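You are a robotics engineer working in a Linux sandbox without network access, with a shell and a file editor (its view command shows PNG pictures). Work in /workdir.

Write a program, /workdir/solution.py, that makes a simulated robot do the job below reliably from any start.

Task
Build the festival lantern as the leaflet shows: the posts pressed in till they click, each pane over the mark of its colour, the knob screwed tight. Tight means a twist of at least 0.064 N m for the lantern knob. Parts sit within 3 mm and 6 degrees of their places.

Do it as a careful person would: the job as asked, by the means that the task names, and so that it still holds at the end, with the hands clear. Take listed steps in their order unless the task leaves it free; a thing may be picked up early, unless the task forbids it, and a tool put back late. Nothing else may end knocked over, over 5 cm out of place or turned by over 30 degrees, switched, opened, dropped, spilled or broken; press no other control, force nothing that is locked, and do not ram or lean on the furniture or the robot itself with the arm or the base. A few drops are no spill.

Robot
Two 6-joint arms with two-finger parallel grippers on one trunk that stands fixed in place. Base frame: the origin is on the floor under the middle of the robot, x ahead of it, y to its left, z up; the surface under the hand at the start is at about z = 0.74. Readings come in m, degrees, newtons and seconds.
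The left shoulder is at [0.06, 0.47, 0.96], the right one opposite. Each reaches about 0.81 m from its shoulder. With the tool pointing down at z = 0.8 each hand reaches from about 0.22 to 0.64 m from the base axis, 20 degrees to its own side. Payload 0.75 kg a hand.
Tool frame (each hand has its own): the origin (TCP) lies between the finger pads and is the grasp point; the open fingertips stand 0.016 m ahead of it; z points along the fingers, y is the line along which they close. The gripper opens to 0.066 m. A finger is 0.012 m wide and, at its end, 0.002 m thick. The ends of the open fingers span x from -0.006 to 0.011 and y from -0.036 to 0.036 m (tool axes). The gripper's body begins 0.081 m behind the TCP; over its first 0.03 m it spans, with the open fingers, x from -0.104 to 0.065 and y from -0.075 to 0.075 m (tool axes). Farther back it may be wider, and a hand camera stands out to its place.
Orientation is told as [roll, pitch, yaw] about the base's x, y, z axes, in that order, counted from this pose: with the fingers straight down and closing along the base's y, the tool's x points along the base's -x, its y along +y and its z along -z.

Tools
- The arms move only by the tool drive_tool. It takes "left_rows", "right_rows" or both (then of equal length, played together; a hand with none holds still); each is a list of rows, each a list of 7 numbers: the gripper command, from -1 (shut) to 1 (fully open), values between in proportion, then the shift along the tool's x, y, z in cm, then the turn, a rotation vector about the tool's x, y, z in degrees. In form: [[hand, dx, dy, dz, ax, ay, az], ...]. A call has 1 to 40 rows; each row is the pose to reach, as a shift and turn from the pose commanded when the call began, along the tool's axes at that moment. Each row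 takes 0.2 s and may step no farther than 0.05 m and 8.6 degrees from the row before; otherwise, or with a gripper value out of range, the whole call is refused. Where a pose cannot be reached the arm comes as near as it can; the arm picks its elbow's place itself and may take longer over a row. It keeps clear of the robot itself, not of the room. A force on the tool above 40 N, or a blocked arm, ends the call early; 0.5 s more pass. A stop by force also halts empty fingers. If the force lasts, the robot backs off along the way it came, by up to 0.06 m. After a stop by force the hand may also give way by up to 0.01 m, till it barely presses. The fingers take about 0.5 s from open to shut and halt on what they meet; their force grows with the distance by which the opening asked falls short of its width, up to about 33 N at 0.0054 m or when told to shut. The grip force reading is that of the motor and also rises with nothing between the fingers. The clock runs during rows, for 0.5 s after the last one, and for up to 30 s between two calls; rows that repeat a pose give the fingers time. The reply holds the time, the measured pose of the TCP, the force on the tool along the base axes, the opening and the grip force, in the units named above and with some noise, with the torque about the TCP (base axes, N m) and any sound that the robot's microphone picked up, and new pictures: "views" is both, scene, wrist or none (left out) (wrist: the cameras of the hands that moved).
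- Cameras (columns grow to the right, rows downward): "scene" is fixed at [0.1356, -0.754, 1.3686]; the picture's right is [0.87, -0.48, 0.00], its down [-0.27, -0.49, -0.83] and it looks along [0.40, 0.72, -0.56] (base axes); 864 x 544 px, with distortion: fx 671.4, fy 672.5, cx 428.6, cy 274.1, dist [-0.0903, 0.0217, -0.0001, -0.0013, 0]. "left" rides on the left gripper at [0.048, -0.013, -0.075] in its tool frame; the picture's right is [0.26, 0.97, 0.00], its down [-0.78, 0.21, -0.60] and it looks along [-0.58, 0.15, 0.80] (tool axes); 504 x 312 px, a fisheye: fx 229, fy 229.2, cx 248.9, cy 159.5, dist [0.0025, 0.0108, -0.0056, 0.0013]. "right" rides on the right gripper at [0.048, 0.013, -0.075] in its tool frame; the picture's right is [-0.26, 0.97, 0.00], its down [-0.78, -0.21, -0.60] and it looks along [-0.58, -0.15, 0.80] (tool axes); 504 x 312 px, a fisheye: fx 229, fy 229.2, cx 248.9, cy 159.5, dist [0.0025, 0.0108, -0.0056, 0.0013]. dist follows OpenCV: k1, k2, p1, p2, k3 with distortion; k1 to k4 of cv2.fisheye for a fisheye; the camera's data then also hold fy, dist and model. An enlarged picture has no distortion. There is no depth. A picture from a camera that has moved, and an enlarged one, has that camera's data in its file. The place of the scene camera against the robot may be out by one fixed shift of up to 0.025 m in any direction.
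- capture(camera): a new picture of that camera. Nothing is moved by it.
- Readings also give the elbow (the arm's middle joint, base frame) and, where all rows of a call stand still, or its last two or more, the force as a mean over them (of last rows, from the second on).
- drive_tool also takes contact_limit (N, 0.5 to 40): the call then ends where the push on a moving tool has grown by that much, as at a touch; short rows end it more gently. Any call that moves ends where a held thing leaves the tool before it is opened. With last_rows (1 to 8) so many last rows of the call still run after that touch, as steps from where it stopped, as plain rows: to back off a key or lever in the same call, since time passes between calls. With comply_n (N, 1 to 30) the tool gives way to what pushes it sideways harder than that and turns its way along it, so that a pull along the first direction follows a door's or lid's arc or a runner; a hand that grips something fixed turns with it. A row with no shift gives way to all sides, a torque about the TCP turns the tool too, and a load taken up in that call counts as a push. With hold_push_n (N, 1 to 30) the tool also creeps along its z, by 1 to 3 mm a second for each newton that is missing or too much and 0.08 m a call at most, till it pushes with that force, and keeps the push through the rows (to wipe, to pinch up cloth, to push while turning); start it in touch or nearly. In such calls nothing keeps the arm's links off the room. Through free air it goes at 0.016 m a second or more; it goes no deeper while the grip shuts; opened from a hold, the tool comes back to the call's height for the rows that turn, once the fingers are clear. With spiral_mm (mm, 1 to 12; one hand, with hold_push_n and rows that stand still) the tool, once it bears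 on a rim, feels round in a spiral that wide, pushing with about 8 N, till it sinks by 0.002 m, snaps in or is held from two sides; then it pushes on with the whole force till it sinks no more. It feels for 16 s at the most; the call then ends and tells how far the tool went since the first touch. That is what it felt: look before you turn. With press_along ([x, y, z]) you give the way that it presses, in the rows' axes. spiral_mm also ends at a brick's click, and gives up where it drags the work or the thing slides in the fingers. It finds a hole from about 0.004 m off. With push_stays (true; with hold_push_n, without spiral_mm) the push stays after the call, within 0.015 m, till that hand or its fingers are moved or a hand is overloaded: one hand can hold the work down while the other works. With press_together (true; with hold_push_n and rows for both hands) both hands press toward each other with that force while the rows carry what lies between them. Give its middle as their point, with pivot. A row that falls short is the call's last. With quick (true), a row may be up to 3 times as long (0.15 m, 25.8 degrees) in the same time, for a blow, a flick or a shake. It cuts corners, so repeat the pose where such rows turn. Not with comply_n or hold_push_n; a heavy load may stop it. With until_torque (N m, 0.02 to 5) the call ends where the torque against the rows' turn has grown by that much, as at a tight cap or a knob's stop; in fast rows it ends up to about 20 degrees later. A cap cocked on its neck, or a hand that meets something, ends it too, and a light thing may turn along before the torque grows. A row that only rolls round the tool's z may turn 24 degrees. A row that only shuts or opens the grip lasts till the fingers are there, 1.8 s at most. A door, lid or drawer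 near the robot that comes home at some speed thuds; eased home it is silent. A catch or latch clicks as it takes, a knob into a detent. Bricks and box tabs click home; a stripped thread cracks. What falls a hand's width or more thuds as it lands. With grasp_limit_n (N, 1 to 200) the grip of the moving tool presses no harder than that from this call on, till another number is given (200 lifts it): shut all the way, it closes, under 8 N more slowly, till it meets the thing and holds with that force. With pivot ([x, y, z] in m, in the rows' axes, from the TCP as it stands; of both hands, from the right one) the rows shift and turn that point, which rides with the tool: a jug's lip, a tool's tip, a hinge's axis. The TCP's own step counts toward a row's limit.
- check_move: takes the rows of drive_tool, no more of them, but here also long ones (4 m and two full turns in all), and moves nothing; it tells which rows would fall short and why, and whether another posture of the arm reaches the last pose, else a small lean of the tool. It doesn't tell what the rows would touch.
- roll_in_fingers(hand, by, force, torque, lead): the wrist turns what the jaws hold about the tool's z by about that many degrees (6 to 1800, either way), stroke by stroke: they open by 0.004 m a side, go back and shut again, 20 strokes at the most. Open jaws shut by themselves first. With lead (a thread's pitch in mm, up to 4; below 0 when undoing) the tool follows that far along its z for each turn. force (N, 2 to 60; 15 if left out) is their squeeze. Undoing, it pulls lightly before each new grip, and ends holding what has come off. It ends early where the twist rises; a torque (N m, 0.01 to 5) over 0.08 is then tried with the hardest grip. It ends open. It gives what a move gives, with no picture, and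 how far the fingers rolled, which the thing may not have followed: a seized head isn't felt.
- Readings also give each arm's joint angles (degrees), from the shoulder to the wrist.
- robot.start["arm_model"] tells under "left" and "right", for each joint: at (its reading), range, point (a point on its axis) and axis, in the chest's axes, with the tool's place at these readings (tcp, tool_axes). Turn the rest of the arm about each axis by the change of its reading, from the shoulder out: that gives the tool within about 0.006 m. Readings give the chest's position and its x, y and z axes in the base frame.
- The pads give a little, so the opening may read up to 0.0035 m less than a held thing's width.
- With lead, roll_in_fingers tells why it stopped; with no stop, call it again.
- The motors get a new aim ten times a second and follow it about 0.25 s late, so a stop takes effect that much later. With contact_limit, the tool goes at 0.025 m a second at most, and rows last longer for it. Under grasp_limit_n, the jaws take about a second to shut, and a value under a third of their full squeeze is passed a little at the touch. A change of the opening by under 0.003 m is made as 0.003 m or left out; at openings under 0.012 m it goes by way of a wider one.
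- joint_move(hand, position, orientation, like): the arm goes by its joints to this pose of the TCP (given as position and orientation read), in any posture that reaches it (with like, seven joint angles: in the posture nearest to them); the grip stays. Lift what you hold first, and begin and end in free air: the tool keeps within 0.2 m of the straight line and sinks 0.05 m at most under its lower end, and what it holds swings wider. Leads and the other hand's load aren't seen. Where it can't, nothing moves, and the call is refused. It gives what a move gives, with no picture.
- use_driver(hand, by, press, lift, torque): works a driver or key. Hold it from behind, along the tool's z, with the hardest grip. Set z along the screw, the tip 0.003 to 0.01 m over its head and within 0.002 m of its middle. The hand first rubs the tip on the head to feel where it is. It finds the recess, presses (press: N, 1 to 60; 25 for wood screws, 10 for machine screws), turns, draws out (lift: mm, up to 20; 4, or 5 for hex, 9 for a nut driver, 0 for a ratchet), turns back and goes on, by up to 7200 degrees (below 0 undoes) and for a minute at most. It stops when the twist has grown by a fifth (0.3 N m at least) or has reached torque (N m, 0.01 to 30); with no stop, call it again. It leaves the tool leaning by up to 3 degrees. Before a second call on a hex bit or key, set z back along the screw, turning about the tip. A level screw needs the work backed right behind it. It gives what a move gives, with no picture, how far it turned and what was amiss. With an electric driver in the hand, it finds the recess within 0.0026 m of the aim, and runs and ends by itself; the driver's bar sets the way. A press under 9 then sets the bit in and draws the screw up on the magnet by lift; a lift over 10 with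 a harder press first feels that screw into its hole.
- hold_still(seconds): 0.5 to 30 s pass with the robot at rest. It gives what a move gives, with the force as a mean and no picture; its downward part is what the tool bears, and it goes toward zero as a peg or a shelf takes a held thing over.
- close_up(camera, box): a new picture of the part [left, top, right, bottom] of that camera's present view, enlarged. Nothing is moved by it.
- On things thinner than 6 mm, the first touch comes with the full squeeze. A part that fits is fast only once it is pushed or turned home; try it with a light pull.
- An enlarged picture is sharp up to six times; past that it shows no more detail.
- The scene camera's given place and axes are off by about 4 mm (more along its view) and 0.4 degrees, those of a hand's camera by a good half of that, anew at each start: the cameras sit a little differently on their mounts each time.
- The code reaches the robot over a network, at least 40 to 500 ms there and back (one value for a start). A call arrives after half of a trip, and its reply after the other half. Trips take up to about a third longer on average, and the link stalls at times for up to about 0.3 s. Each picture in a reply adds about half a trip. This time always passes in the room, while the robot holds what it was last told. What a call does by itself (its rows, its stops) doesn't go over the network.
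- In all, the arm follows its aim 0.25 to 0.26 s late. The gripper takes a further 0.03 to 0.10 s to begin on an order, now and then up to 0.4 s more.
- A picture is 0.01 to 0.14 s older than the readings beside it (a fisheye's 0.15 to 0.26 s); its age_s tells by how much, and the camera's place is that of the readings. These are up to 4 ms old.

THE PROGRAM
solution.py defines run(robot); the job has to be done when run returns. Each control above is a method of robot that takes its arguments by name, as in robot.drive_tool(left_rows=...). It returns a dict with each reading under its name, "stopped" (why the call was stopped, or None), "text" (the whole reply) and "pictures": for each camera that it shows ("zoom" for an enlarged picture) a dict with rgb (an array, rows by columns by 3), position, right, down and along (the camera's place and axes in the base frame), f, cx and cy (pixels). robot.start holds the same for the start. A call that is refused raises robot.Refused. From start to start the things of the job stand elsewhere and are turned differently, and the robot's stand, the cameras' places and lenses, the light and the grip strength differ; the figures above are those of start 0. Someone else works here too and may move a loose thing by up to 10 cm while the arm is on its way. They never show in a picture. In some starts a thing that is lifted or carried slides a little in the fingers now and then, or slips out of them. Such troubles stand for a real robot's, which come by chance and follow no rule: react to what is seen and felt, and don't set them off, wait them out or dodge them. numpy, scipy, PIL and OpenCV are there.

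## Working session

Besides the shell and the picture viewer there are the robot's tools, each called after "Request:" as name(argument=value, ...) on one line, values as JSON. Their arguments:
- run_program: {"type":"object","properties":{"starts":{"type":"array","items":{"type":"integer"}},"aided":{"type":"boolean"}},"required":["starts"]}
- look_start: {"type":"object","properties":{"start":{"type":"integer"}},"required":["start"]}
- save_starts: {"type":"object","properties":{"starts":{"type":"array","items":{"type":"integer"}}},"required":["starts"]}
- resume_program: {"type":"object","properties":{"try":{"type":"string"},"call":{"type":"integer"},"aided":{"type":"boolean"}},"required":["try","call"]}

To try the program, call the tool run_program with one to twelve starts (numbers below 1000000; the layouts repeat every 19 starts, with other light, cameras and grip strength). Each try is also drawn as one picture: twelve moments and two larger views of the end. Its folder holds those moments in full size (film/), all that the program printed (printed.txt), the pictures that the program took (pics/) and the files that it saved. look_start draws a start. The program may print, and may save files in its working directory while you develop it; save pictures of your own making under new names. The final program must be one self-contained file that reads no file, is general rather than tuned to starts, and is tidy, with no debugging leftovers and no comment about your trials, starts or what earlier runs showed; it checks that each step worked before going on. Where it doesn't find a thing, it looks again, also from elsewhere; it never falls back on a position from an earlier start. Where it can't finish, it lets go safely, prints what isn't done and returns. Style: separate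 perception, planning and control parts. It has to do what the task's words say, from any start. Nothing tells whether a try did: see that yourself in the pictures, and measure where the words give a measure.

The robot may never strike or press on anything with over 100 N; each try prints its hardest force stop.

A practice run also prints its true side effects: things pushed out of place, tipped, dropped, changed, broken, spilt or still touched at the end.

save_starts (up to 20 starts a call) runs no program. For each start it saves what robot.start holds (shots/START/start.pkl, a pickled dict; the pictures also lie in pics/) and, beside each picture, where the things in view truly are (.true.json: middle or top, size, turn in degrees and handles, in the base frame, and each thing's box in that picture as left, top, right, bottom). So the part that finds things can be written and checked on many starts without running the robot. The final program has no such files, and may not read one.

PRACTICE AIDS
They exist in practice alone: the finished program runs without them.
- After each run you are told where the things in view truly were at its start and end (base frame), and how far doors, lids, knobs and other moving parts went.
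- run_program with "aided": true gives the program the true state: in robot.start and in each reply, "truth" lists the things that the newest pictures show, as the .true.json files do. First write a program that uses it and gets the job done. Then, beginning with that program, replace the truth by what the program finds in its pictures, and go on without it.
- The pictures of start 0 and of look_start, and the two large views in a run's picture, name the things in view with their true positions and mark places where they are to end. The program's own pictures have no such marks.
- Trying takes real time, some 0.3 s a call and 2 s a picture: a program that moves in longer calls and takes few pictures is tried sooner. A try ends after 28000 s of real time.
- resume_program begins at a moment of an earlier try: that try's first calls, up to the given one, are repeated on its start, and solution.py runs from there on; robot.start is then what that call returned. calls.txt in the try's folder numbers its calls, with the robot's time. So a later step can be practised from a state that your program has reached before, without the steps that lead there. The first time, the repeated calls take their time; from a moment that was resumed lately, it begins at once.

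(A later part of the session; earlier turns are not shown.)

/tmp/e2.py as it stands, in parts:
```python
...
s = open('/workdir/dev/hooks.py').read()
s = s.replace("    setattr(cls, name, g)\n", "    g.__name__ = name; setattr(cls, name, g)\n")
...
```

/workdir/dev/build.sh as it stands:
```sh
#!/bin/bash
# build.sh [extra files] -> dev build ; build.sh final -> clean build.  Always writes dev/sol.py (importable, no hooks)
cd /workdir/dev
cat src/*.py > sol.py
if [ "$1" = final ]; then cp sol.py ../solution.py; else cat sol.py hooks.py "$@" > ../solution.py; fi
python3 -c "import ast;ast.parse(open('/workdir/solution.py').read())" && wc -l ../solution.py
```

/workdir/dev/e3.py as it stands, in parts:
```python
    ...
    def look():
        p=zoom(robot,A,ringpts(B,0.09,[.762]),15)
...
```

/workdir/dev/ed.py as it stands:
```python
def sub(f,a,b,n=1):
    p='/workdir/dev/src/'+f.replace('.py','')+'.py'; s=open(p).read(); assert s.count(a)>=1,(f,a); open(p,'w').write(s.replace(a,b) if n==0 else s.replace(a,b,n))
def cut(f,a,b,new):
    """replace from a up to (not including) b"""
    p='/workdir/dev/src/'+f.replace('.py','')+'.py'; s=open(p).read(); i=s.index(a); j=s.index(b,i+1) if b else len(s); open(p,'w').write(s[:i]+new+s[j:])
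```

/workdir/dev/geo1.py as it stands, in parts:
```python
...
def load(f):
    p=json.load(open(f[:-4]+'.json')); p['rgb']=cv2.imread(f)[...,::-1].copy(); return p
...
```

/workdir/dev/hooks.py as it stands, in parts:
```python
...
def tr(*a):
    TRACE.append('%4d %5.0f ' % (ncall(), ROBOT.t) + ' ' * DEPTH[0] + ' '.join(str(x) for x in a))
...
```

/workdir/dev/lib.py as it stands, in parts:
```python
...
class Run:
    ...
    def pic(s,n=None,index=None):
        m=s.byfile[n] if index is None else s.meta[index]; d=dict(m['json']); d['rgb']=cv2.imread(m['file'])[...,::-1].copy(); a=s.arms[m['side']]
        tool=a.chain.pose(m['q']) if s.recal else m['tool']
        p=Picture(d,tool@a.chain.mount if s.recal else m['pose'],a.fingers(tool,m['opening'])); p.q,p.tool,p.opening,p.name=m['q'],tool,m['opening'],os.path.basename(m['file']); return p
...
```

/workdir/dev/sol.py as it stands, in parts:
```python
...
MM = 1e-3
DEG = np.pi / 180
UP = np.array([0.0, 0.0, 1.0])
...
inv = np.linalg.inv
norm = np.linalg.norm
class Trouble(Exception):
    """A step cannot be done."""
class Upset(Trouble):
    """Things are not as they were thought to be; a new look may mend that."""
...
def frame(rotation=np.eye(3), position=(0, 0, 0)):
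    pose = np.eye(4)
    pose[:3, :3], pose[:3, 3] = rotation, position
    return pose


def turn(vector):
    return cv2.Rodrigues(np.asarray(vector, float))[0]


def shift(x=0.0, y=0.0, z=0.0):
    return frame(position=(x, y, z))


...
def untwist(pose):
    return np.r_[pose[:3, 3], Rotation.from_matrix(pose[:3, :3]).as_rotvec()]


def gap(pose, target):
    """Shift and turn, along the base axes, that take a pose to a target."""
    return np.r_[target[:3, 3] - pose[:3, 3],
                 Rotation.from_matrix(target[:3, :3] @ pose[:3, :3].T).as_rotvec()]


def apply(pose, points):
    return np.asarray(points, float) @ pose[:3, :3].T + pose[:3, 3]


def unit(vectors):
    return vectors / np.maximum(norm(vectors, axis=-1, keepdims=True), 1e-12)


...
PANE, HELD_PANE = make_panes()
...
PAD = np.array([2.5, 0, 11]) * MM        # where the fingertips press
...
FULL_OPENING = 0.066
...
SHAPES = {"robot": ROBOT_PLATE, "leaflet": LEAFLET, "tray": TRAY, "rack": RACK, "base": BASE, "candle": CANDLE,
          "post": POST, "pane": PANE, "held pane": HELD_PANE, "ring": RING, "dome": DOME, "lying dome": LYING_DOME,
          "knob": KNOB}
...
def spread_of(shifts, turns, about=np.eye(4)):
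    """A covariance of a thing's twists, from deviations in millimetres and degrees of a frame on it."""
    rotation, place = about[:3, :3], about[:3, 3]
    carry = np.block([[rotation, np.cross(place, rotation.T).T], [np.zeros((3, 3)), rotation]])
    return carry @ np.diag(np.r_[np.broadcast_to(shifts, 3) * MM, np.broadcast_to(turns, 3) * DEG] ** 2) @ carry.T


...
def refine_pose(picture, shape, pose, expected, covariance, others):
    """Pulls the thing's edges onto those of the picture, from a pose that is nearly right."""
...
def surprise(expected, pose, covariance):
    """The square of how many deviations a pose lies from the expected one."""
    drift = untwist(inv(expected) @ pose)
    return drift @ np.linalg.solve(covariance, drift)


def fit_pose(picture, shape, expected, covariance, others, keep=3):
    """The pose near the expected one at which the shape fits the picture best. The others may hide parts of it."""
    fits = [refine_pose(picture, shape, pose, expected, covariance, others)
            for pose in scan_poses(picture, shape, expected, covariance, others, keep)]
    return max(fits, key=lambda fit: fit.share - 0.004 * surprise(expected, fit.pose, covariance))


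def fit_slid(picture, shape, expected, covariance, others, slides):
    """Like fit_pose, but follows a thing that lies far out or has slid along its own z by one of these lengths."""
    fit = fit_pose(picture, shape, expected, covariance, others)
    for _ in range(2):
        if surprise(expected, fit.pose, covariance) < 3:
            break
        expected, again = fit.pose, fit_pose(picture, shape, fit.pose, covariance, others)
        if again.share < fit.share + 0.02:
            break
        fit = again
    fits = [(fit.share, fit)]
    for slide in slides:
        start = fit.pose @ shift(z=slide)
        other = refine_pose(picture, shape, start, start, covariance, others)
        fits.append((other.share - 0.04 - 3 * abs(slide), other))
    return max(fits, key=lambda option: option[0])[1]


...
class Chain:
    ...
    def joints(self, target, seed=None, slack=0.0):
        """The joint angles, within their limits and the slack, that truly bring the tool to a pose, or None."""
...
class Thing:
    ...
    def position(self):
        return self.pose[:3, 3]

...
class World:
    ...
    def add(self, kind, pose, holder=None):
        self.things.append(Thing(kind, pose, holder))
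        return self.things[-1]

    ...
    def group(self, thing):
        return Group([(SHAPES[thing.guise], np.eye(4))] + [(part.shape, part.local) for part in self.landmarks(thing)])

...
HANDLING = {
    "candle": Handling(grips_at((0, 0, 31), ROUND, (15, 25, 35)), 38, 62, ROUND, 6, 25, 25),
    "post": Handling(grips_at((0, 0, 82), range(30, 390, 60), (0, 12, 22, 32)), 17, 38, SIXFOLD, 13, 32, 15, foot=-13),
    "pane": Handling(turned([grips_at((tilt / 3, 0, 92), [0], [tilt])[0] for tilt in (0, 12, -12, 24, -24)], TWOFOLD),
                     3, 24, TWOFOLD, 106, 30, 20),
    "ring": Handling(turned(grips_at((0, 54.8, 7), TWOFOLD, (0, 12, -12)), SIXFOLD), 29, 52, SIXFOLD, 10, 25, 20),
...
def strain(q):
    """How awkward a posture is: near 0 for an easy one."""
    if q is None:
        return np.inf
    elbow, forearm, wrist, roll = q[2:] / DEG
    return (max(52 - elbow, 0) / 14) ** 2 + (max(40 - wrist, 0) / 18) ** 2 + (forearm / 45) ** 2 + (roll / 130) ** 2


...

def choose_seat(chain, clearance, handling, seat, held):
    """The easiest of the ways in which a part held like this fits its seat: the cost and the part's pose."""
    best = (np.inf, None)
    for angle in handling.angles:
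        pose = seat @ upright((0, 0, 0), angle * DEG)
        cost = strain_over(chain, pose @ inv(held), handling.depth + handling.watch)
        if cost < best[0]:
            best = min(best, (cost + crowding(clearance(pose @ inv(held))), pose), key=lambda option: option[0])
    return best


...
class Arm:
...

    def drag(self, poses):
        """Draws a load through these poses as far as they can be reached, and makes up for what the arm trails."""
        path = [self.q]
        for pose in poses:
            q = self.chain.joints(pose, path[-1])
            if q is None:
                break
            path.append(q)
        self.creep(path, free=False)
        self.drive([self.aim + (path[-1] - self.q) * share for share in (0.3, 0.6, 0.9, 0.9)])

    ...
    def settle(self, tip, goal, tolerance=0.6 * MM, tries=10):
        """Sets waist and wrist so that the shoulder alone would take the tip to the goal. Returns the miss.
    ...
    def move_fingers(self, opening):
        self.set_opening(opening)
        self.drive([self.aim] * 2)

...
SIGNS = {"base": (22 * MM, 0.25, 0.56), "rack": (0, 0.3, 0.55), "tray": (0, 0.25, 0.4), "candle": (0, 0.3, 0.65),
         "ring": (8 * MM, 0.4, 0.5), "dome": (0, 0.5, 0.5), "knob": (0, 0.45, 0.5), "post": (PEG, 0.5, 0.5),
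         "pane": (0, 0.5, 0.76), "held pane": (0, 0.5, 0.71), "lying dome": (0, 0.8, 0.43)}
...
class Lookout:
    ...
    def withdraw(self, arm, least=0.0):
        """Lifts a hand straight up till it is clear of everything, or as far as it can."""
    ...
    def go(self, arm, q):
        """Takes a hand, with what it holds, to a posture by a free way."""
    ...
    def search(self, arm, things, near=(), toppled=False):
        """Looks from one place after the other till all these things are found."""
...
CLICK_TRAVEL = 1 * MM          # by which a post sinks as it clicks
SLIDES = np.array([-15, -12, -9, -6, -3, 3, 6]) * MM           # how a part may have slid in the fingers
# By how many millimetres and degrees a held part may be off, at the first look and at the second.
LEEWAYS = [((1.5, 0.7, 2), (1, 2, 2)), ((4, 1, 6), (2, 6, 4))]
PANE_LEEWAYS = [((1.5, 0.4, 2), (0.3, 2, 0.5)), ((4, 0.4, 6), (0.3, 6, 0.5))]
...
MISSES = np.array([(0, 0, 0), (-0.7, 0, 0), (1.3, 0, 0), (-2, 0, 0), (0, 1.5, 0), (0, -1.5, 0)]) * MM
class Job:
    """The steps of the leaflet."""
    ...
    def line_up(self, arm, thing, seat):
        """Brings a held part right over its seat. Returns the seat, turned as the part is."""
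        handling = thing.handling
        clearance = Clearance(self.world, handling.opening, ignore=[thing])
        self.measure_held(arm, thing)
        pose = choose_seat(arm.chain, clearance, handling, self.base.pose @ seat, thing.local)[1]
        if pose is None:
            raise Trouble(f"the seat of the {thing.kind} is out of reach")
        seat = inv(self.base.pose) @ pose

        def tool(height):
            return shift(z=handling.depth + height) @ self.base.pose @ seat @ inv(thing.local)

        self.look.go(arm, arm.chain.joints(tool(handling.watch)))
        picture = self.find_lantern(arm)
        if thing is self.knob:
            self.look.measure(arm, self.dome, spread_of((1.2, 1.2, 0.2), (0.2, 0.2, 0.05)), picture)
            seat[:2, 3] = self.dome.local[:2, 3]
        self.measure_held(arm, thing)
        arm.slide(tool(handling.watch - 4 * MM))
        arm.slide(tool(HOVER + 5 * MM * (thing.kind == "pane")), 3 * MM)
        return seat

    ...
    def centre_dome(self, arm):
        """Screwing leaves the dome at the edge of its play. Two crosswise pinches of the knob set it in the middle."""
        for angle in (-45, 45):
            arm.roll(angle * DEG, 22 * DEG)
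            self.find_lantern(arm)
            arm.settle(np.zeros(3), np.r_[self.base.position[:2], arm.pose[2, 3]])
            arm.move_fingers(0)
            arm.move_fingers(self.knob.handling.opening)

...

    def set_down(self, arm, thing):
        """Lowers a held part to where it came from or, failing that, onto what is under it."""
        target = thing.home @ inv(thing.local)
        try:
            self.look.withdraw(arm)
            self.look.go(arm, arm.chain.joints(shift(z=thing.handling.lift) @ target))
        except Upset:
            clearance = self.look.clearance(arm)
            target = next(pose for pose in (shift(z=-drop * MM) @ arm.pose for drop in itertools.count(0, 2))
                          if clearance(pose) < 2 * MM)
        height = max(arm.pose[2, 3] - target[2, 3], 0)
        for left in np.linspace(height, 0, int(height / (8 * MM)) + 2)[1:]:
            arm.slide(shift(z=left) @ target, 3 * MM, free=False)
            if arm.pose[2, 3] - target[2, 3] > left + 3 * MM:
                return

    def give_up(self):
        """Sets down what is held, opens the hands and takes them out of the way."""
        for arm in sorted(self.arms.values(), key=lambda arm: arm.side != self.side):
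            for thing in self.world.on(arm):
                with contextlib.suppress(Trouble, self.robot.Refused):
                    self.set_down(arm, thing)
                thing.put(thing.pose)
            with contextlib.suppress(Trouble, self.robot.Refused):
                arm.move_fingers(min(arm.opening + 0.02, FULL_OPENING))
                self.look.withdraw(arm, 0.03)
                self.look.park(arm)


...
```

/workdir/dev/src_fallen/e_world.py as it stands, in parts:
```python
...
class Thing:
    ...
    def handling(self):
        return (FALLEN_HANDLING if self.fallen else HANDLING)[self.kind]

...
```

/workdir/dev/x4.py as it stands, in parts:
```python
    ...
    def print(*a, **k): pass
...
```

```bash
cd /workdir/dev && cat > m71.py <<'E'
# real slides: consecutive held fits that differ, at the pad, in tool axes
from lib import *
for f in sorted(glob.glob('/workdir/runs/0[34]*/log.pkl')):
    n=int(f.split('/')[-2][:3])
    if n<35 or n in (36,39,40,44): continue
    d=pickle.load(open(f,'rb'))
    for i,ft in enumerate(d['fits']):
        m=d['pics'][ft['index'][0]]; k=ft['members'][0][0]
        if k in ('base','rack','tray','pane') or len(ft['members'])>1: continue
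        h=HANDLING.get(k.split()[-1])
        if not h or not h.width-.0035<m['opening']<h.width+.0013: continue
        a,b=inv(m['tool'])@ft['expected'],inv(m['tool'])@ft['pose']
        mv=b@inv(a); s=(apply(mv,PAD)-PAD)*1e3; r=untwist(mv)[3:]/DEG
        if norm(s)>3.2 or norm(r)>4: print(f.split('/')[-2],i,ft['call'],k,'%.2f'%ft['share'],s.round(1),r.round(1),'down',(-m['tool'][2,:3]).round(2))
E
python3 m71.py
```

```text
035_start166 54 81 candle 0.87 [ 2.1 -0.   6.9] [-0.2 -0.8 -0.2] down [0.43 0.01 0.9 ]
035_start167 114 351 held pane 0.87 [-0.1  0.   5. ] [-0.3 -0.1  0.3] down [-0.   -0.02  1.  ]
035_start167 139 461 held pane 0.85 [ 0.9 -0.5  3.1] [-0.4 -0.2 -0.3] down [0.   0.02 1.  ]
035_start167 160 546 ring 0.91 [-0.1  0.   5. ] [2.  0.  0.5] down [ 0.01 -0.01  1.  ]
035_start172 135 434 held pane 0.89 [-0.  -0.3  4.8] [-0.7 -0.3  0.2] down [-0. -0.  1.]
037_start178 65 148 post 0.90 [1.3 0.1 3.6] [-0.5  1.   0.2] down [0.22 0.   0.98]
037_start182 160 528 ring 0.79 [-0.6 -0.1  3.1] [-0.6  0.7  0.2] down [-0.2  -0.    0.98]
037_start184 125 380 held pane 0.94 [-3.7  0.2 -2.4] [ 0.1  1.  -0.1] down [ 0.02 -0.    1.  ]
041_start198 125 362 held pane 0.87 [ 0.8 -0.5  3.3] [-0.3 -0.2 -0.3] down [0.   0.01 1.  ]
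042_start202 190 568 ring 0.74 [0.1 0.1 5.4] [-1.1  0.3 -0.4] down [0.02 0.   1.  ]
043_start205 160 507 held pane 0.89 [ 0.9 -0.4  3.2] [ 0.1  0.2 -0. ] down [0.02 0.01 1.  ]
043_start214 137 403 held pane 0.90 [-0.7  0.1  0.5] [0.2 6.7 0.1] down [ 0.19 -0.    0.98]
043_start214 143 429 held pane 0.94 [-0.7 -0.  -0.6] [-0.1  6.6  0.1] down [0.32 0.   0.95]
043_start214 335 637 dome 0.87 [0.6 0.1 4.4] [ 0.2 -0.5  0. ] down [ 0.03 -0.    1.  ]
045_start222 186 435 held pane 0.90 [-0.2  0.3  3.2] [-0.5  0.1 -0.2] down [-0.   -0.01  1.  ]
045_start227 167 446 held pane 0.94 [ 1.9 -0.3  3.5] [-0.2 -1.3 -0.1] down [ 0.2  -0.01  0.98]
045_start231 58 126 post 0.86 [ 0.9 -0.1  3.6] [ 0.2  1.9 -1. ] down [0.22 0.01 0.98]
045_start233 172 451 held pane 0.95 [ 1.4 -0.2  3.3] [-0.2 -1.1 -0.1] down [0.2  0.01 0.98]
045_start233 177 472 held pane 0.99 [-3.4  0.2  0.4] [-0.4  0.6  0. ] down [0.41 0.   0.91]
045_start233 191 523 ring 0.86 [-0.6  1.7  3.9] [-0.9  0.1  0.5] down [-0.2  -0.    0.98]
046_start226 196 529 ring 0.89 [-1.1 -0.1  7.1] [ 2.3 -0.1  0.5] down [-0.2  -0.01  0.98]
046_start227 145 358 held pane 0.92 [ 2.6 -0.3  7.5] [-0.5 -1.7  0.1] down [ 0.2  -0.01  0.98]
046_start231 141 346 held pane 0.84 [ 0.6 -0.4  3.2] [-0.2  0.2 -0.3] down [0.   0.01 1.  ]
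```

```bash
cd /workdir/dev && ./build.sh >/dev/null && grep -n "^REACHES" src/*.py; cat > m72.py <<'E'
# benchmark of measure_held on stored pictures with synthetic slides
from lib import *
import sol
def old(picture, shape, expected, covariance, others): return OLD(picture, shape, expected, covariance, others, np.array([-15, -12, -9, -6, -3, 3, 6]) * MM)
def OLD(picture, shape, expected, covariance, others, slides):
    fit = fit_pose(picture, shape, expected, covariance, others)
    for _ in range(2):
        if surprise(expected, fit.pose, covariance) < 3: break
        expected, again = fit.pose, fit_pose(picture, shape, fit.pose, covariance, others)
        if again.share < fit.share + 0.02: break
        fit = again
    fits = [(fit.share, fit)]
    for slide in slides:
        start = fit.pose @ shift(z=slide)
        other = refine_pose(picture, shape, start, start, covariance, others)
        fits.append((other.share - 0.04 - 3 * abs(slide), other))
    return max(fits, key=lambda option: option[0])[1]
def new(picture, shape, expected, covariance, others): return fit_slid(picture, shape, expected, covariance, others, SLIDES)
rnd=np.random.default_rng(int(sys.argv[2])); res={}; T={'old':0,'new':0}
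for f in sorted(glob.glob('/workdir/runs/%s/log.pkl'%sys.argv[1])):
    r=Run(f[:-8])
    for i,ft in enumerate(r.fits):
        m=r.meta[ft['index'][0]]; k=ft['members'][0][0]
        if k in ('base','rack','tray','pane') or len(ft['members'])>1 or 'file' not in m: continue
        h=HANDLING.get(k.split()[-1])
        if not h or not h.width-.0035<m['opening']<h.width+.0013 or ft['share']<(.8 if 'pane' in k else .7): continue
        if k=='post' and rnd.random()<.6: continue
        p=r.pic(index=ft['index'][0]); others=[(SHAPES[a],b) for a,b in ft['others'] if a]; true=ft['pose']
        for s in (0,rnd.uniform(3,8),rnd.uniform(8,13)):
            e=ft['expected'] if norm(gap(ft['expected'],true)[:3])<.0025 else true
            e=shift(z=s*MM)@e; pad=inv(e)@m['tool']@shift(*PAD)
            for name,fn in (('old',old),('new',new)):
                t=time.process_time(); got=None
                for sh,tu in PANE_LEEWAYS if 'pane' in k else LEEWAYS:
                    g=fn(p,SHAPES[k],e,spread_of(sh,tu,pad),others)
                    if g.share>SIGNS[k][2] and g.count>8: got=g; break
                T[name]+=time.process_time()-t
                err=None if got is None else norm(apply(got.pose,h.foot)-apply(true,h.foot))*1e3
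                c=res.setdefault((k,int(s>0)+int(s>8)),{}).setdefault(name,[0,0,0]); c[0]+=1; c[1]+=err is None; c[2]+=bool(err and err>2.5)
                if name=='new' and (err is None or err>2.5): print(f.split('/')[-2],i,k,'s %.1f'%s,'true %.2f'%ft['share'],got and ('%.2f'%got.share,(gap(true,got.pose)[:3]*1e3).round(1)))
for k in sorted(res): print(k,res[k])
print(T)
E
python3 - <<'E'
from ed import *
sub('c_vision','''    fit = fit_pose(picture, shape, expected, covariance, others)
    for _ in range(2):
        if surprise(expected, fit.pose, covariance) < 3:
            break
        expected, again = fit.pose, fit_pose(picture, shape, fit.pose, covariance, others)
''','''    start, fit = expected, fit_pose(picture, shape, expected, covariance, others)
    for _ in range(2):
        if surprise(start, fit.pose, covariance) < 3:
            break
        start, again = fit.pose, fit_pose(picture, shape, fit.pose, covariance, others)
''')
sub('c_vision','''        start = fit.pose @ shift(z=slide)
        other = refine_pose(picture, shape, start, start, covariance, others)
        fits.append((other.share - 0.04 - 3 * abs(slide), other))
''','''        other = fit_pose(picture, shape, expected @ shift(z=slide), covariance, others, 2)
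        fits.append((other.share - 0.04 - 3 * abs(slide), other))
''')
sub('h_job','SLIDES = np.array([-15, -12, -9, -6, -3, 3, 6]) * MM           #','SLIDES = np.array([-15, -11, -7, -4, 5]) * MM                  #')
E
./build.sh; (timeout 560 python3 m72.py '046_start22[467]' 1 > ../tmp/b1.txt 2>&1 & timeout 560 python3 m72.py '046_start23[123]' 2 > ../tmp/b2.txt 2>&1; wait); cat ../tmp/b1.txt ../tmp/b2.txt
```

```text
src/c_vision.py:5:REACHES = (1.5 * MM, 0.8 * MM, 0.5 * MM)      # how far a fit looks for each edge, round by round
2645 ../solution.py
046_start224 147 held pane s 5.7 true 0.92 ('0.93', array([-0.1,  0.3,  2.6]))
046_start224 154 held pane s 5.6 true 0.82 ('0.81', array([0.1, 0.2, 2.8]))
046_start224 156 held pane s 6.1 true 0.89 ('0.90', array([-0.2,  0.3,  3. ]))
046_start224 156 held pane s 11.9 true 0.89 ('0.90', array([-0.2,  0.4,  4. ]))
046_start224 174 held pane s 6.2 true 0.87 ('0.86', array([-0.3, -0.3,  3.2]))
046_start224 174 held pane s 12.3 true 0.87 ('0.86', array([-0.3, -0.3,  3. ]))
046_start224 179 held pane s 6.0 true 0.93 ('0.95', array([-0.1,  0.3,  2.9]))
046_start224 181 held pane s 7.2 true 0.90 ('0.91', array([-0.2,  0.4,  3.4]))
046_start224 181 held pane s 10.5 true 0.90 ('0.90', array([-0.3,  0.6,  5.2]))
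046_start224 186 held pane s 5.6 true 0.90 ('0.94', array([-0.1,  0.3,  2.9]))
046_start224 188 held pane s 12.1 true 0.92 ('0.93', array([-0.3,  0.1,  2.6]))
046_start226 148 held pane s 6.5 true 0.88 ('0.88', array([-0.2,  0.3,  3.3]))
046_start226 148 held pane s 8.9 true 0.88 ('0.86', array([-0.3,  0.4,  4.6]))
046_start226 155 held pane s 10.1 true 0.89 ('0.87', array([-0.3,  0.4,  5.5]))
046_start226 164 held pane s 6.3 true 0.89 ('0.86', array([-0.3, -0.1,  3.2]))
046_start226 164 held pane s 10.2 true 0.89 ('0.84', array([-0.5, -0.1,  5.3]))
046_start226 173 held pane s 7.3 true 0.89 ('0.89', array([-0.2,  0.3,  3.9]))
046_start226 175 held pane s 7.1 true 0.80 ('0.82', array([-0.2, -0.3,  4.2]))
046_start226 175 held pane s 9.7 true 0.80 ('0.77', array([-0.8, -1. , 13.2]))
046_start226 180 held pane s 5.7 true 0.88 ('0.88', array([-0.1,  0.2,  2.8]))
046_start226 180 held pane s 9.0 true 0.88 ('0.88', array([-0.1,  0.2,  2.7]))
046_start226 182 held pane s 8.0 true 0.89 ('0.91', array([-0.2,  0.3,  4.1]))
046_start226 182 held pane s 9.2 true 0.89 ('0.90', array([-0.2,  0.4,  4.8]))
046_start226 187 held pane s 8.4 true 0.88 ('0.87', array([-0.3,  0.3,  4.4]))
('candle', 0) {'old': [6, 0, 0], 'new': [6, 0, 0]}
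('candle', 1) {'old': [6, 0, 0], 'new': [6, 0, 0]}
('candle', 2) {'old': [6, 0, 0], 'new': [6, 0, 0]}
('dome', 0) {'old': [4, 0, 0], 'new': [4, 0, 0]}
('dome', 1) {'old': [4, 0, 0], 'new': [4, 0, 0]}
('dome', 2) {'old': [4, 0, 0], 'new': [4, 0, 0]}
('held pane', 0) {'old': [26, 0, 0], 'new': [26, 0, 0]}
('held pane', 1) {'old': [26, 0, 16], 'new': [26, 0, 13]}
('held pane', 2) {'old': [26, 0, 15], 'new': [26, 0, 11]}
('knob', 0) {'old': [4, 0, 0], 'new': [4, 0, 0]}
('knob', 1) {'old': [4, 0, 0], 'new': [4, 0, 0]}
('knob', 2) {'old': [4, 0, 0], 'new': [4, 0, 0]}
('post', 0) {'old': [15, 0, 0], 'new': [15, 0, 0]}
('post', 1) {'old': [15, 0, 0], 'new': [15, 0, 0]}
('post', 2) {'old': [15, 0, 0], 'new': [15, 0, 0]}
('ring', 0) {'old': [4, 0, 0], 'new': [4, 0, 0]}
('ring', 1) {'old': [4, 0, 0], 'new': [4, 0, 0]}
('ring', 2) {'old': [4, 0, 0], 'new': [4, 0, 0]}
{'old': 58.01531567499987, 'new': 137.34105702099987}
046_start231 139 held pane s 8.5 true 0.93 ('0.91', array([-0.2,  0.4,  3.4]))
046_start231 156 held pane s 6.4 true 0.94 ('0.94', array([-0.2,  0.3,  2.7]))
046_start231 156 held pane s 12.2 true 0.94 ('0.92', array([-0.3,  0.6,  4.7]))
046_start231 158 held pane s 6.2 true 0.93 ('0.94', array([-0.2,  0.3,  2.5]))
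046_start231 163 held pane s 11.0 true 0.95 ('0.92', array([-0.3,  0.5,  4.4]))
046_start231 165 held pane s 7.3 true 0.87 ('0.85', array([-0.4, -0. ,  2.5]))
046_start231 174 held pane s 11.1 true 0.94 ('0.89', array([-0.3,  0.6,  4.9]))
046_start231 176 held pane s 7.1 true 0.87 ('0.85', array([-0.3, -0.4,  3.8]))
046_start231 181 held pane s 6.5 true 0.91 ('0.91', array([-0.2,  0.3,  2.9]))
046_start231 181 held pane s 9.7 true 0.91 ('0.89', array([-0.2,  0.5,  4.5]))
046_start231 183 held pane s 9.1 true 0.95 ('0.93', array([-0.2,  0.5,  3.6]))
046_start231 188 held pane s 8.2 true 0.91 ('0.92', array([-0.2,  0.4,  3.6]))
046_start231 190 held pane s 6.5 true 0.87 ('0.83', array([-0.4,  0. ,  2.9]))
046_start232 59 post s 5.5 true 0.91 ('0.81', array([ 0.2, -0.2,  2.8]))
046_start232 117 held pane s 7.9 true 0.92 ('0.88', array([-0.2,  0.3,  3.5]))
046_start232 117 held pane s 10.2 true 0.92 ('0.85', array([-0.2,  0.4,  4.5]))
046_start232 119 held pane s 8.2 true 0.89 ('0.87', array([-0.2, -0.3,  3.7]))
046_start232 124 held pane s 9.8 true 0.94 ('0.90', array([-0.2,  0.4,  4.6]))
046_start232 131 held pane s 9.0 true 0.97 ('0.92', array([-0.2,  0.4,  3.9]))
046_start232 133 held pane s 5.2 true 0.89 ('0.85', array([-0.3,  0. ,  2.9]))
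046_start232 133 held pane s 9.5 true 0.89 ('0.86', array([-0.5,  0. ,  4.7]))
046_start232 142 held pane s 6.1 true 0.91 ('0.86', array([-0.1,  0.3,  2.9]))
046_start232 144 held pane s 7.5 true 0.86 ('0.81', array([-0.2, -0.3,  3.8]))
046_start232 149 held pane s 9.0 true 0.95 ('0.91', array([-0.2,  0.4,  4.3]))
046_start232 156 held pane s 8.9 true 0.95 ('0.92', array([-0.2,  0.4,  4. ]))
046_start232 158 held pane s 5.3 true 0.87 ('0.87', array([-0.3,  0.1,  2.9]))
046_start232 158 held pane s 11.3 true 0.87 ('0.83', array([-0.6,  0.1,  5.8]))
046_start233 57 post s 6.0 true 0.84 ('0.78', array([0.4, 1. , 7.5]))
046_start233 172 held pane s 6.7 true 0.93 ('0.89', array([-0.5,  0. ,  2.6]))
046_start233 197 held pane s 7.6 true 0.91 ('0.90', array([-0.5, -0.1,  2.8]))
('candle', 0) {'old': [6, 0, 0], 'new': [6, 0, 0]}
('candle', 1) {'old': [6, 0, 0], 'new': [6, 0, 0]}
('candle', 2) {'old': [6, 0, 0], 'new': [6, 0, 0]}
('dome', 0) {'old': [6, 0, 0], 'new': [6, 0, 0]}
('dome', 1) {'old': [6, 0, 0], 'new': [6, 0, 0]}
('dome', 2) {'old': [6, 0, 0], 'new': [6, 0, 0]}
('held pane', 0) {'old': [38, 0, 0], 'new': [38, 0, 0]}
('held pane', 1) {'old': [38, 0, 13], 'new': [38, 0, 13]}
('held pane', 2) {'old': [38, 0, 19], 'new': [38, 0, 15]}
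('knob', 0) {'old': [6, 0, 0], 'new': [6, 0, 0]}
('knob', 1) {'old': [6, 0, 0], 'new': [6, 0, 0]}
('knob', 2) {'old': [6, 0, 0], 'new': [6, 0, 0]}
('post', 0) {'old': [16, 0, 0], 'new': [16, 0, 0]}
('post', 1) {'old': [16, 0, 1], 'new': [16, 0, 2]}
('post', 2) {'old': [16, 0, 1], 'new': [16, 0, 0]}
('ring', 0) {'old': [6, 0, 0], 'new': [6, 0, 0]}
('ring', 1) {'old': [6, 0, 0], 'new': [6, 0, 0]}
('ring', 2) {'old': [6, 0, 0], 'new': [6, 0, 0]}
{'old': 71.31401488300003, 'new': 163.3595102610001}
```

```bash
cd /workdir/dev && python3 - <<'E'
s=open('m72.py').read()
s=s.replace("err=None if got is None else norm(apply(got.pose,h.foot)-apply(true,h.foot))*1e3","err=None if got is None else norm((apply(got.pose,h.foot)-apply(true,h.foot))*([2,2,.4] if 'pane' in k else 1))*1e3")
s=s.replace("if k=='post' and rnd.random()<.6: continue","if k not in ('post','held pane') or k=='post' and rnd.random()<.3: continue")
s=s.replace("if name=='new' and (err","if (err").replace("print(f.split('/')[-2],i,k","print(name,f.split('/')[-2],i,k")
open('m72.py','w').write(s)
E
cat > m73.py <<'E'
from lib import *
r=Run('046_start227'); ft=r.fits[144]; p=r.pic(index=ft['index'][0]); others=[(SHAPES[a],b) for a,b in ft['others'] if a]
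g=fit_slid(p,HELD_PANE,ft['expected'],ft['cov'],others,SLIDES); print(g.share,gap(ft['expected'],g.pose)*1e3)
E
python3 m73.py; (timeout 560 python3 m72.py '046_start22[4678]' 1 > ../tmp/b1.txt 2>&1 & timeout 560 python3 m72.py '046_start2[13][1237]' 2 > ../tmp/b2.txt 2>&1; wait); cat ../tmp/b1.txt ../tmp/b2.txt
```

```text
0.8717266043557167 [ -0.24  -3.05  -9.39 -24.21   3.16   7.75]
old 046_start224 54 post s 7.8 true 0.83 ('0.80', array([-0.2, -0.1,  8.8]))
old 046_start224 54 post s 8.7 true 0.83 ('0.79', array([-0.3, -0.1,  8.8]))
old 046_start224 161 held pane s 6.2 true 0.97 ('0.84', array([0. , 1.6, 2.5]))
old 046_start224 172 held pane s 7.2 true 0.95 ('0.75', array([-0.4,  1.2,  9.1]))
old 046_start224 172 held pane s 10.5 true 0.95 ('0.82', array([0.1, 1.6, 0.7]))
old 046_start224 179 held pane s 12.1 true 0.93 ('0.75', array([-0.6,  1.6, 13.8]))
old 046_start224 181 held pane s 11.9 true 0.90 ('0.88', array([-0.3,  0.7,  5.8]))
new 046_start224 181 held pane s 11.9 true 0.90 ('0.88', array([-0.3,  0.7,  5.8]))
old 046_start226 155 held pane s 9.6 true 0.89 ('0.81', array([-1.3,  1.3, -0.5]))
old 046_start226 173 held pane s 3.5 true 0.89 ('0.78', array([-1.6,  0.3,  2.5]))
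old 046_start226 173 held pane s 11.2 true 0.89 ('0.83', array([-1.4,  1.4,  0.4]))
old 046_start226 175 held pane s 11.6 true 0.80 ('0.78', array([-0.8, -1. , 14.3]))
new 046_start226 175 held pane s 11.6 true 0.80 ('0.78', array([-0.8, -1. , 14.3]))
old 046_start226 180 held pane s 6.3 true 0.88 ('0.83', array([-1.2,  0.5,  3.3]))
new 046_start226 180 held pane s 6.3 true 0.88 ('0.83', array([-1.2,  0.5,  3.3]))
new 046_start227 55 post s 4.2 true 0.78 ('0.73', array([0.4, 0.9, 4.7]))
old 046_start227 55 post s 9.3 true 0.78 ('0.73', array([0.4, 1.1, 6.8]))
new 046_start227 55 post s 9.3 true 0.78 ('0.73', array([0.4, 1.1, 6.8]))
new 046_start227 79 post s 11.3 true 0.83 ('0.75', array([ 0.4, -0.3, 11.4]))
old 046_start227 81 post s 5.9 true 0.75 ('0.69', array([ 0.6, -0.2,  4.7]))
old 046_start227 81 post s 12.2 true 0.75 ('0.68', array([ 0.1,  0.2, 11. ]))
old 046_start228 200 held pane s 11.2 true 0.85 ('0.79', array([ 0.7,  1.5, 12.8]))
old 046_start228 207 held pane s 10.2 true 0.97 ('0.84', array([-0.8,  2.3, 11.1]))
('held pane', 0) {'old': [40, 0, 0], 'new': [40, 0, 0]}
('held pane', 1) {'old': [40, 0, 4], 'new': [40, 0, 1]}
('held pane', 2) {'old': [40, 0, 8], 'new': [40, 0, 2]}
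('post', 0) {'old': [36, 0, 0], 'new': [36, 0, 0]}
('post', 1) {'old': [36, 0, 2], 'new': [36, 0, 1]}
('post', 2) {'old': [36, 0, 3], 'new': [36, 0, 2]}
{'old': 80.72310961299988, 'new': 199.04792840800016}
old 046_start217 160 held pane s 12.2 true 0.86 ('0.78', array([ 0.8,  1.7, 13.5]))
old 046_start217 167 held pane s 11.0 true 0.89 ('0.82', array([-0.9,  1.8, 13.1]))
old 046_start217 172 held pane s 10.2 true 0.81 ('0.76', array([-1. ,  1.6,  1.2]))
old 046_start217 174 held pane s 11.1 true 0.89 None
old 046_start231 139 held pane s 11.9 true 0.93 ('0.82', array([-0.8,  1.8, 12.8]))
old 046_start232 142 held pane s 12.1 true 0.91 ('0.79', array([-0.6,  1. ,  1.8]))
old 046_start233 57 post s 6.5 true 0.84 ('0.78', array([0.4, 0.9, 7.4]))
new 046_start233 57 post s 12.5 true 0.84 ('0.76', array([ 0.4,  1. , 11.2]))
old 046_start233 123 post s 5.5 true 0.90 ('0.80', array([0.7, 0.2, 4.6]))
old 046_start233 155 held pane s 11.9 true 0.95 ('0.81', array([ 1. ,  2.3, 11.6]))
old 046_start233 172 held pane s 12.5 true 0.93 ('0.76', array([-3. ,  0. , 13.6]))
old 046_start233 181 held pane s 10.3 true 0.93 ('0.74', array([-0.7,  2.6, 11.5]))
old 046_start233 190 held pane s 11.1 true 0.98 ('0.81', array([-2.5,  3.4, 11.9]))
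('held pane', 0) {'old': [50, 0, 0], 'new': [50, 0, 0]}
('held pane', 1) {'old': [50, 0, 0], 'new': [50, 0, 0]}
('held pane', 2) {'old': [50, 1, 9], 'new': [50, 0, 0]}
('post', 0) {'old': [32, 0, 0], 'new': [32, 0, 0]}
('post', 1) {'old': [32, 0, 2], 'new': [32, 0, 0]}
('post', 2) {'old': [32, 0, 0], 'new': [32, 0, 1]}
{'old': 80.04443844699978, 'new': 197.5405865190002}
```

```bash
cd /workdir/dev; cat > m74.py <<'E'
from lib import *
import re
for f in sorted(glob.glob('/workdir/runs/%s_*/trace.txt'%sys.argv[1])):
    L=open(f).read().split('\n'); d=pickle.load(open(f[:-9]+'log.pkl','rb')); on=0
    for l in L:
        if 'TRUE before' in l: on=1; out=[]
        elif 'TRUE after' in l:
            on=0; print(f.split('/')[-2][-3:],' '.join(out),'true',re.findall(r'(?:base|dome) (\[.*?\])',l))
        elif on and 'fit#' in l:
            P=d['fits'][int(re.search(r'fit#(\d+)',l).group(1))]['pose']; out.append('c%s ax%s'%((P[:2,3]*1e3).round(1),(P[:2,2]*180).round(1)))
        elif on and 'move_fingers op 2' in l:
            c=int(l.split()[0]); out.append('op'+l.split()[4])
        elif on and 'settle' in l: out.append('m'+l.split()[4])
E
python3 m74.py 046
```

```text
217 c[293.1  32.5] ax[0.2 0.2] m0.54 op23.1 c[292.6  33. ] ax[-0.1 -0.4] m0.49 op24.1 true ['[298, 32, 751]', '[0, 0, 153]']
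217 c[294.2  32.3] ax[0.  0.1] m0.59 op23.3 c[293.2  32. ] ax[-0.1 -0.4] m0.65 op24.1 true ['[298, 32, 751]', '[-1, 1, 153]']
217 c[293.5  32.2] ax[0.  0.3] m0.70 op23.7 c[292.5  32.6] ax[-0.1 -0.3] m0.27 op23.7 true ['[298, 32, 751]', '[-1, 0, 153]']
224 c[311.8  -7.7] ax[-0.  -0.8] m0.18 op24.1 c[312.3  -7.9] ax[ 0.4 -0.1] m0.39 op23.0 true ['[311, -6, 751]', '[0, -1, 153]']
224 c[311.9  -7.6] ax[ 0.  -0.6] m0.62 op23.4 c[312.6  -7.3] ax[ 0.3 -0.1] m0.64 op23.8 true ['[311, -6, 751]', '[-1, 1, 153]']
224 c[312.3  -7.2] ax[-0.  -0.9] m0.12 op23.4 c[312.9  -6.6] ax[ 0.1 -0.4] m0.32 op23.8 true ['[311, -6, 751]', '[-1, 0, 153]']
226 c[301.1 -25.8] ax[ 0.1 -0.9] m0.26 op23.9 c[302.  -24.8] ax[ 1.1 -0. ] m0.31 op23.0 true ['[311, -22, 751]', '[-1, 1, 153]']
226 c[301.5 -26. ] ax[ 0.  -0.7] m0.65 op23.7 c[302.  -24.9] ax[ 1.  -0.1] m0.63 op23.8 true ['[311, -22, 751]', '[-2, 0, 153]']
226 c[300.7 -26.1] ax[-0.  -0.9] m0.42 op23.2 c[301.9 -25. ] ax[ 1.  -0.1] m0.43 op23.9 true ['[311, -22, 751]', '[-2, 0, 153]']
228 c[343.9 -28.2] ax[-0.  -0.2] m0.14 op23.8 c[343.2 -28.8] ax[ 0.1 -0.4] m0.55 op23.1 true ['[342, -27, 751]', '[0, -1, 153]']
228 c[343.3 -27.4] ax[ 0.1 -0.4] m0.37 op24.1 c[342.6 -28.3] ax[ 0.1 -0.5] m0.26 op22.7 true ['[342, -27, 751]', '[0, -2, 153]']
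228 c[343.3 -27.1] ax[ 0.1 -0.3] m0.83 op22.7 c[342.5 -28.4] ax[ 0.2 -0.4] m0.54 op23.8 true ['[342, -27, 751]', '[0, -2, 153]']
231 c[319.2 -16.6] ax[ 0.1 -0.2] m0.64 op24.0 c[319.6 -16.1] ax[-0.   0.1] m0.10 op23.2 true ['[330, -17, 751]', '[-1, -1, 153]']
231 c[319.6 -16.1] ax[-0.  -0.2] m0.42 op24.0 c[319.3 -16.1] ax[0.1 0.2] m0.50 op22.7 true ['[330, -17, 751]', '[0, 0, 153]']
231 c[319.2 -15.5] ax[ 0.1 -0.2] m0.55 op24.0 c[319.3 -15.4] ax[0.1 0. ] m0.54 op23.2 true ['[330, -16, 751]', '[0, -2, 153]']
232 c[291.1  -5.8] ax[ 0.1 -0.2] m0.35 op24.3 c[290.8  -6.2] ax[-0.1 -0.1] m0.42 op23.2 true ['[291, -5, 751]', '[-1, -2, 153]']
232 c[291.2  -5.5] ax[-0.  -0.2] m0.08 op23.9 c[291.1  -6.4] ax[-0.2 -0.1] m0.72 op23.2 true ['[291, -6, 751]', '[-1, -1, 153]']
232 c[291.   -6.5] ax[ 0.1 -0. ] m0.27 op23.9 c[290.9  -6.4] ax[-0.3 -0.1] m0.16 op23.2 true ['[291, -6, 751]', '[-1, -2, 153]']
233 c[285.5 -79.4] ax[ 1.  -1.9] m0.44 op23.2 c[285.8 -78.8] ax[ 1.4 -0.7] m0.36 op23.8 true ['[288, -76, 751]', '[-2, 1, 153]']
233 c[285.2 -79.2] ax[ 0.8 -1.9] m0.45 op23.6 c[285.8 -79.1] ax[ 1.4 -0.8] m0.16 op23.8 true ['[288, -76, 751]', '[-2, 1, 153]']
233 c[285.1 -79.7] ax[ 1.  -1.8] m0.43 op23.6 c[285.8 -79.7] ax[ 1.3 -0.7] m0.21 op23.8 true ['[288, -76, 751]', '[-2, 1, 153]']
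```

```bash
cd /workdir/dev && python3 - <<'E'
from ed import *
sub('h_job','''            arm.settle(np.zeros(3), np.r_[self.base.position[:2], arm.pose[2, 3]])
''','''            arm.settle(np.zeros(3), apply(self.base.pose, UP * (arm.pose[2, 3] - self.base.position[2])))
''')
sub('h_job','''        pose = choose_seat(arm.chain, clearance, handling, self.base.pose @ seat, thing.local)[1]
        if pose is None:
            raise Trouble(f"the seat of the {thing.kind} is out of reach")
        seat = inv(self.base.pose) @ pose

        def tool(height):
            return shift(z=handling.depth + height) @ self.base.pose @ seat @ inv(thing.local)
''','''        for lean in leans_toward(arm.chain.shoulder, apply(self.base.pose @ seat, handling.foot)):
            pose = choose_seat(arm.chain, clearance, handling, lean @ self.base.pose @ seat, thing.local)[1]
            if pose is not None:
                break
        else:
            raise Upset(f"the seat of the {thing.kind} is out of reach")
        seat = inv(lean @ self.base.pose) @ pose

        def tool(height):
            return shift(z=handling.depth + height) @ lean @ self.base.pose @ seat @ inv(thing.local)
''')
sub('h_job','''        """Brings a held part right over its seat. Returns the seat, turned as the part is."""''',
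'''        """Brings a held part over its seat, leaning it if the reach needs that. Returns the seat, turned as it is."""''')
sub('e_world','''def choose_seat(chain''','''def leans_toward(shoulder, point):
    """Ever greater turns about a point, which bring a hand over it nearer to the shoulder. The first is none."""
    axis = unit(np.cross(UP, shoulder - point))
    return [frame(turn(axis * angle * DEG), point) @ shift(*-point) for angle in (0, 1, 2, 3.5)]


def choose_seat(chain''')
sub('e_world','''    return (max(52 - elbow, 0) / 14) ** 2 + (max(40 - wrist, 0) / 18) ** 2 + (forearm / 45) ** 2 + (roll / 130) ** 2
''','''    stretch = (max(52 - elbow, 0) / 14) ** 2 + (max(42 - elbow, 0) / 6) ** 2
    return stretch + (max(40 - wrist, 0) / 18) ** 2 + (forearm / 45) ** 2 + (roll / 130) ** 2
''')
E
grep -n "strain(" src/*.py; cat > m75.py <<'E'
import glob,re,sys
for f in sorted(glob.glob('/workdir/runs/%s_*/trace.txt'%sys.argv[1])):
    out=[];k=None
    for l in open(f):
        m=re.search(r'> line_up \w+ (\w+)',l)
        if m: k=m.group(1)
        elif k and ' go ' in l:
            q=[float(x) for x in re.findall(r'\[(.*?)\]',l)[1].split()]; out.append('%s%d'%(k[:2],q[2])); k=None
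    print(f.split('/')[-2],' '.join(out))
E
python3 m75.py 045; python3 m75.py 043; python3 m75.py 046
```

```text
src/e_world.py:241:def strain(q):
src/e_world.py:256:        if strain(q) < 2.5 and ROBOT_PLATE.hides(eye, apply(base, BASE.corners), 0.01).mean() < 0.2:
src/e_world.py:267:    return np.inf if low is None else max(strain(low), strain(chain.joints(shift(z=rise) @ pose, low)))
src/e_world.py:377:    return (np.inf, None) if q is None else (strain(q), grip)
src/e_world.py:394:                worst = max(worst, strain(q) + crowding(clearance(pose @ grip)))
045_start222 ca87 po46 po49 po50 po52 po75 po89 pa64 pa46 pa47 pa63 pa51 pa47 ri99 ri72 do56 kn47
045_start223 ca94 po47 po48 po49 po51 po75 po89 pa63 pa50 pa47 pa61 pa49 pa43 ri68 do57 kn45
045_start224 ca87 po54 po57 po58 po58 po79 po79 pa67 pa55 pa54 pa54 pa66 pa54 pa52 ri66 do54 kn44
045_start225 ca94 po45 po48 po46 po54 po74 po76 pa62 pa49 pa45 pa62 pa49 pa47 ri70 do65 kn61
045_start226 ca90 po48 po48 po50 po51 po73 po74 pa61 pa47 pa44 pa63 pa49 pa46 ri63 do59 kn52
045_start227 ca108 po43 po40 po42 po55 po56 po69 pa36 pa41 pa35 pa40 pa44 pa40 ri75 do117 do84 kn78 kn82
045_start228 ca87 ca87 po55 po56 po58 po62 po63 po67 po82 pa54 pa55 pa56 pa54 pa57 pa57 ri71 do55 kn45
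045_start229 ca87 po52 po54 po56 po58 po78 po78 pa66 pa53 pa51 pa68 pa56 pa53 ri67 do54 kn47
045_start230 ca88 po51 po53 po50 po54 po53 po77 po77 pa64 pa49 pa49 pa64 pa49 pa45 ri52 do55 kn42
045_start231 ca53 po50 po52 po52 po53 po76 po77 pa65 pa50 pa50 pa64 pa52 pa48 ri68 do55 kn44
045_start232 ca86 po62 po62 po65 po66 po85 po84 pa74 pa60 pa61 pa70 pa60 pa57 ri62 do57 kn47
045_start233 ca105 po48 po47 po48 po58 po62 po71 pa42 pa49 pa42 pa47 pa56 pa47 ri69 do82 kn74
043_start205 ca86 po54 po55 po57 po58 po78 po79 pa66 pa55 pa54 pa67 pa55 pa56 pa54 ri72 do55 kn47
043_start208 ca108 po45 po41 po41 po58 po57 po71 pa38 pa44 pa37 pa37 pa40 pa44 pa39 pa42 ri75 do84 kn80
043_start209 ca86 po57 po58 po62 po64 po68 po84 pa56 pa57 pa58 pa54 pa57 pa56 ri71 do55 kn49
043_start210 ca86 po59 po59 po61 po61 po62 po82 po82 pa71 pa59 pa58 pa70 pa60 pa57 ri66 do53 kn43
043_start214 ca105 po49 po45 po47 po60 po61 po73 pa42 pa52 pa42 pa51 pa53 pa60 pa60 pa46 pa50 pa48 ri71 do82 kn77
043_start215 ca106 po48 po47 po49 po63 po62 po75 pa46 pa54 pa45 pa46 pa48 pa46 ri72 do83 kn76
043_start218 ca98 po56 po57 po60 po63 po65 po66 pa53 pa55 pa54 pa53 pa58 pa56 ri66 do71 kn62
043_start221 ca91 po51 po47 po49 po63 po76 po95 pa47 pa51 pa46 pa51 pa54 pa60 ri68 do61 kn51
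046_start217 ca62 po48 po50 po73 po73 po91 po92 pa81 pa71 pa71 pa79 pa70 pa71 ri93 ri63 do61 kn48
046_start224 ca87 po52 po54 po57 po59 po79 po79 pa67 pa54 pa54 pa66 pa55 pa53 ri65 do54 kn44
046_start226 ca90 po47 po48 po52 po52 po74 po74 pa62 pa47 pa49 pa63 pa49 pa45 ri64 do58 kn52
046_start227 ca108 po47 po42 po43 po57 po59 po72 pa38 pa118
046_start228 ca87 po55 po57 po62 po63 po66 po83 pa55 pa55 pa57 pa59 pa53 pa55 pa53 ri71 do55 kn45
046_start231 ca66 po49 po51 po51 po54 po75 po76 pa64 pa51 pa48 pa63 pa51 pa47 ri68 do55 kn45
046_start232 ca85 po62 po62 po65 po64 po84 po84 pa73 pa61 pa60 pa70 pa59 pa56 ri62 do58 kn48
046_start233 ca105 po51 po50 po53 po61 po67 po77 pa47 pa55 pa57 pa49 pa48 pa53 pa48 ri69 do81 kn75
```

```bash
cd /workdir/dev && python3 - <<'E'
from ed import *
cut('h_job','''    def set_down(self, arm, thing):''','''    def give_up(self):''','''    def set_down(self, arm, thing):
        """Lowers a held part to where it came from or, failing that, onto what is under it."""
        target = thing.home @ inv(thing.local)
        try:
            self.look.withdraw(arm)
            self.look.go(arm, arm.chain.joints(shift(z=thing.handling.lift) @ target))
        except Upset:
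            clearance = self.look.clearance(arm)
            target = next(pose for pose in (shift(z=-drop * MM) @ arm.pose for drop in itertools.count(0, 2))
                          if clearance(pose) < 2 * MM)
        height = max(arm.pose[2, 3] - target[2, 3], 0)
        for miss in MISSES:
            if arm.let_down(shift(*1.5 * miss) @ target, height):
                return

''')
sub('f_arm','''    def drag(self, poses):''','''    def let_down(self, target, height):
        """Goes down bit by bit from a height over a pose, unless something holds it up. Tells whether it got there."""
        self.slide(shift(z=height) @ target, free=False)
        for left in np.linspace(height, 0, int(height / (6 * MM)) + 2)[1:]:
            self.slide(shift(z=left) @ target, 3 * MM, free=False)
            if self.pose[2, 3] - target[2, 3] > left + 4 * MM:
                return False
        return True

    def drag(self, poses):''')
E
cat > x_slide.py <<'E'


def prepare(job):
    rnd = np.random.default_rng(int(time.time() * 1e3) % 100000); S = dict(slide=0, looks=0, done=set())
    close_in, measure_held, put_in, leans = Job.close_in, Job.measure_held, Job.put_in, leans_toward
    far = lambda self: self.rack.position[1] < 0.1 or self.rack.position[1] > 0.288
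    def high(self, arm, target):
        S['slide'] = 0
        if self.part is not None and self.part.holder is not self.base and far(self) and norm(target[:2, 3] - self.part.position[:2]) < .07:
            S['slide'] = dict(pane=rnd.uniform(5, 8), post=rnd.uniform(4, 9), knob=3, dome=2, ring=1.5, candle=3)[self.part.kind] * MM; S['looks'] = 0
            tr('INJECT', S['slide'])
        close_in(self, arm, shift(z=S['slide']) @ target)
    def held(self, arm, thing):
        S['looks'] += 1
        if S['looks'] == 1 and rnd.random() < .5: thing.local = thing.local @ shift(z=S['slide']); S['slide'] = 0
        measure_held(self, arm, thing)
        if S['looks'] == 1: thing.local = thing.local @ shift(z=S['slide'])
    def put(self, arm, thing):
        if not far(self) and id(thing) not in S['done'] and thing.kind in ('pane', 'post') and (thing.kind == 'pane' or len(S['done']) < 2):
            S['done'].add(id(thing)); self.line_up(arm, thing, self.seat); self.set_down(arm, thing); thing.put(thing.pose)
            arm.move_fingers(min(arm.opening + 0.02, FULL_OPENING)); self.look.withdraw(arm, 0.03)
            raise Upset('test')
        put_in(self, arm, thing)
    def leaning(*a):
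        for k, lean in enumerate(leans(*a)):
            if k: tr('LEAN', k)
            yield lean
    globals()['leans_toward'] = leaning
    Job.close_in, Job.measure_held, Job.put_in = high, held, put
E
./build.sh x_slide.py
```

```text
2692 ../solution.py
```

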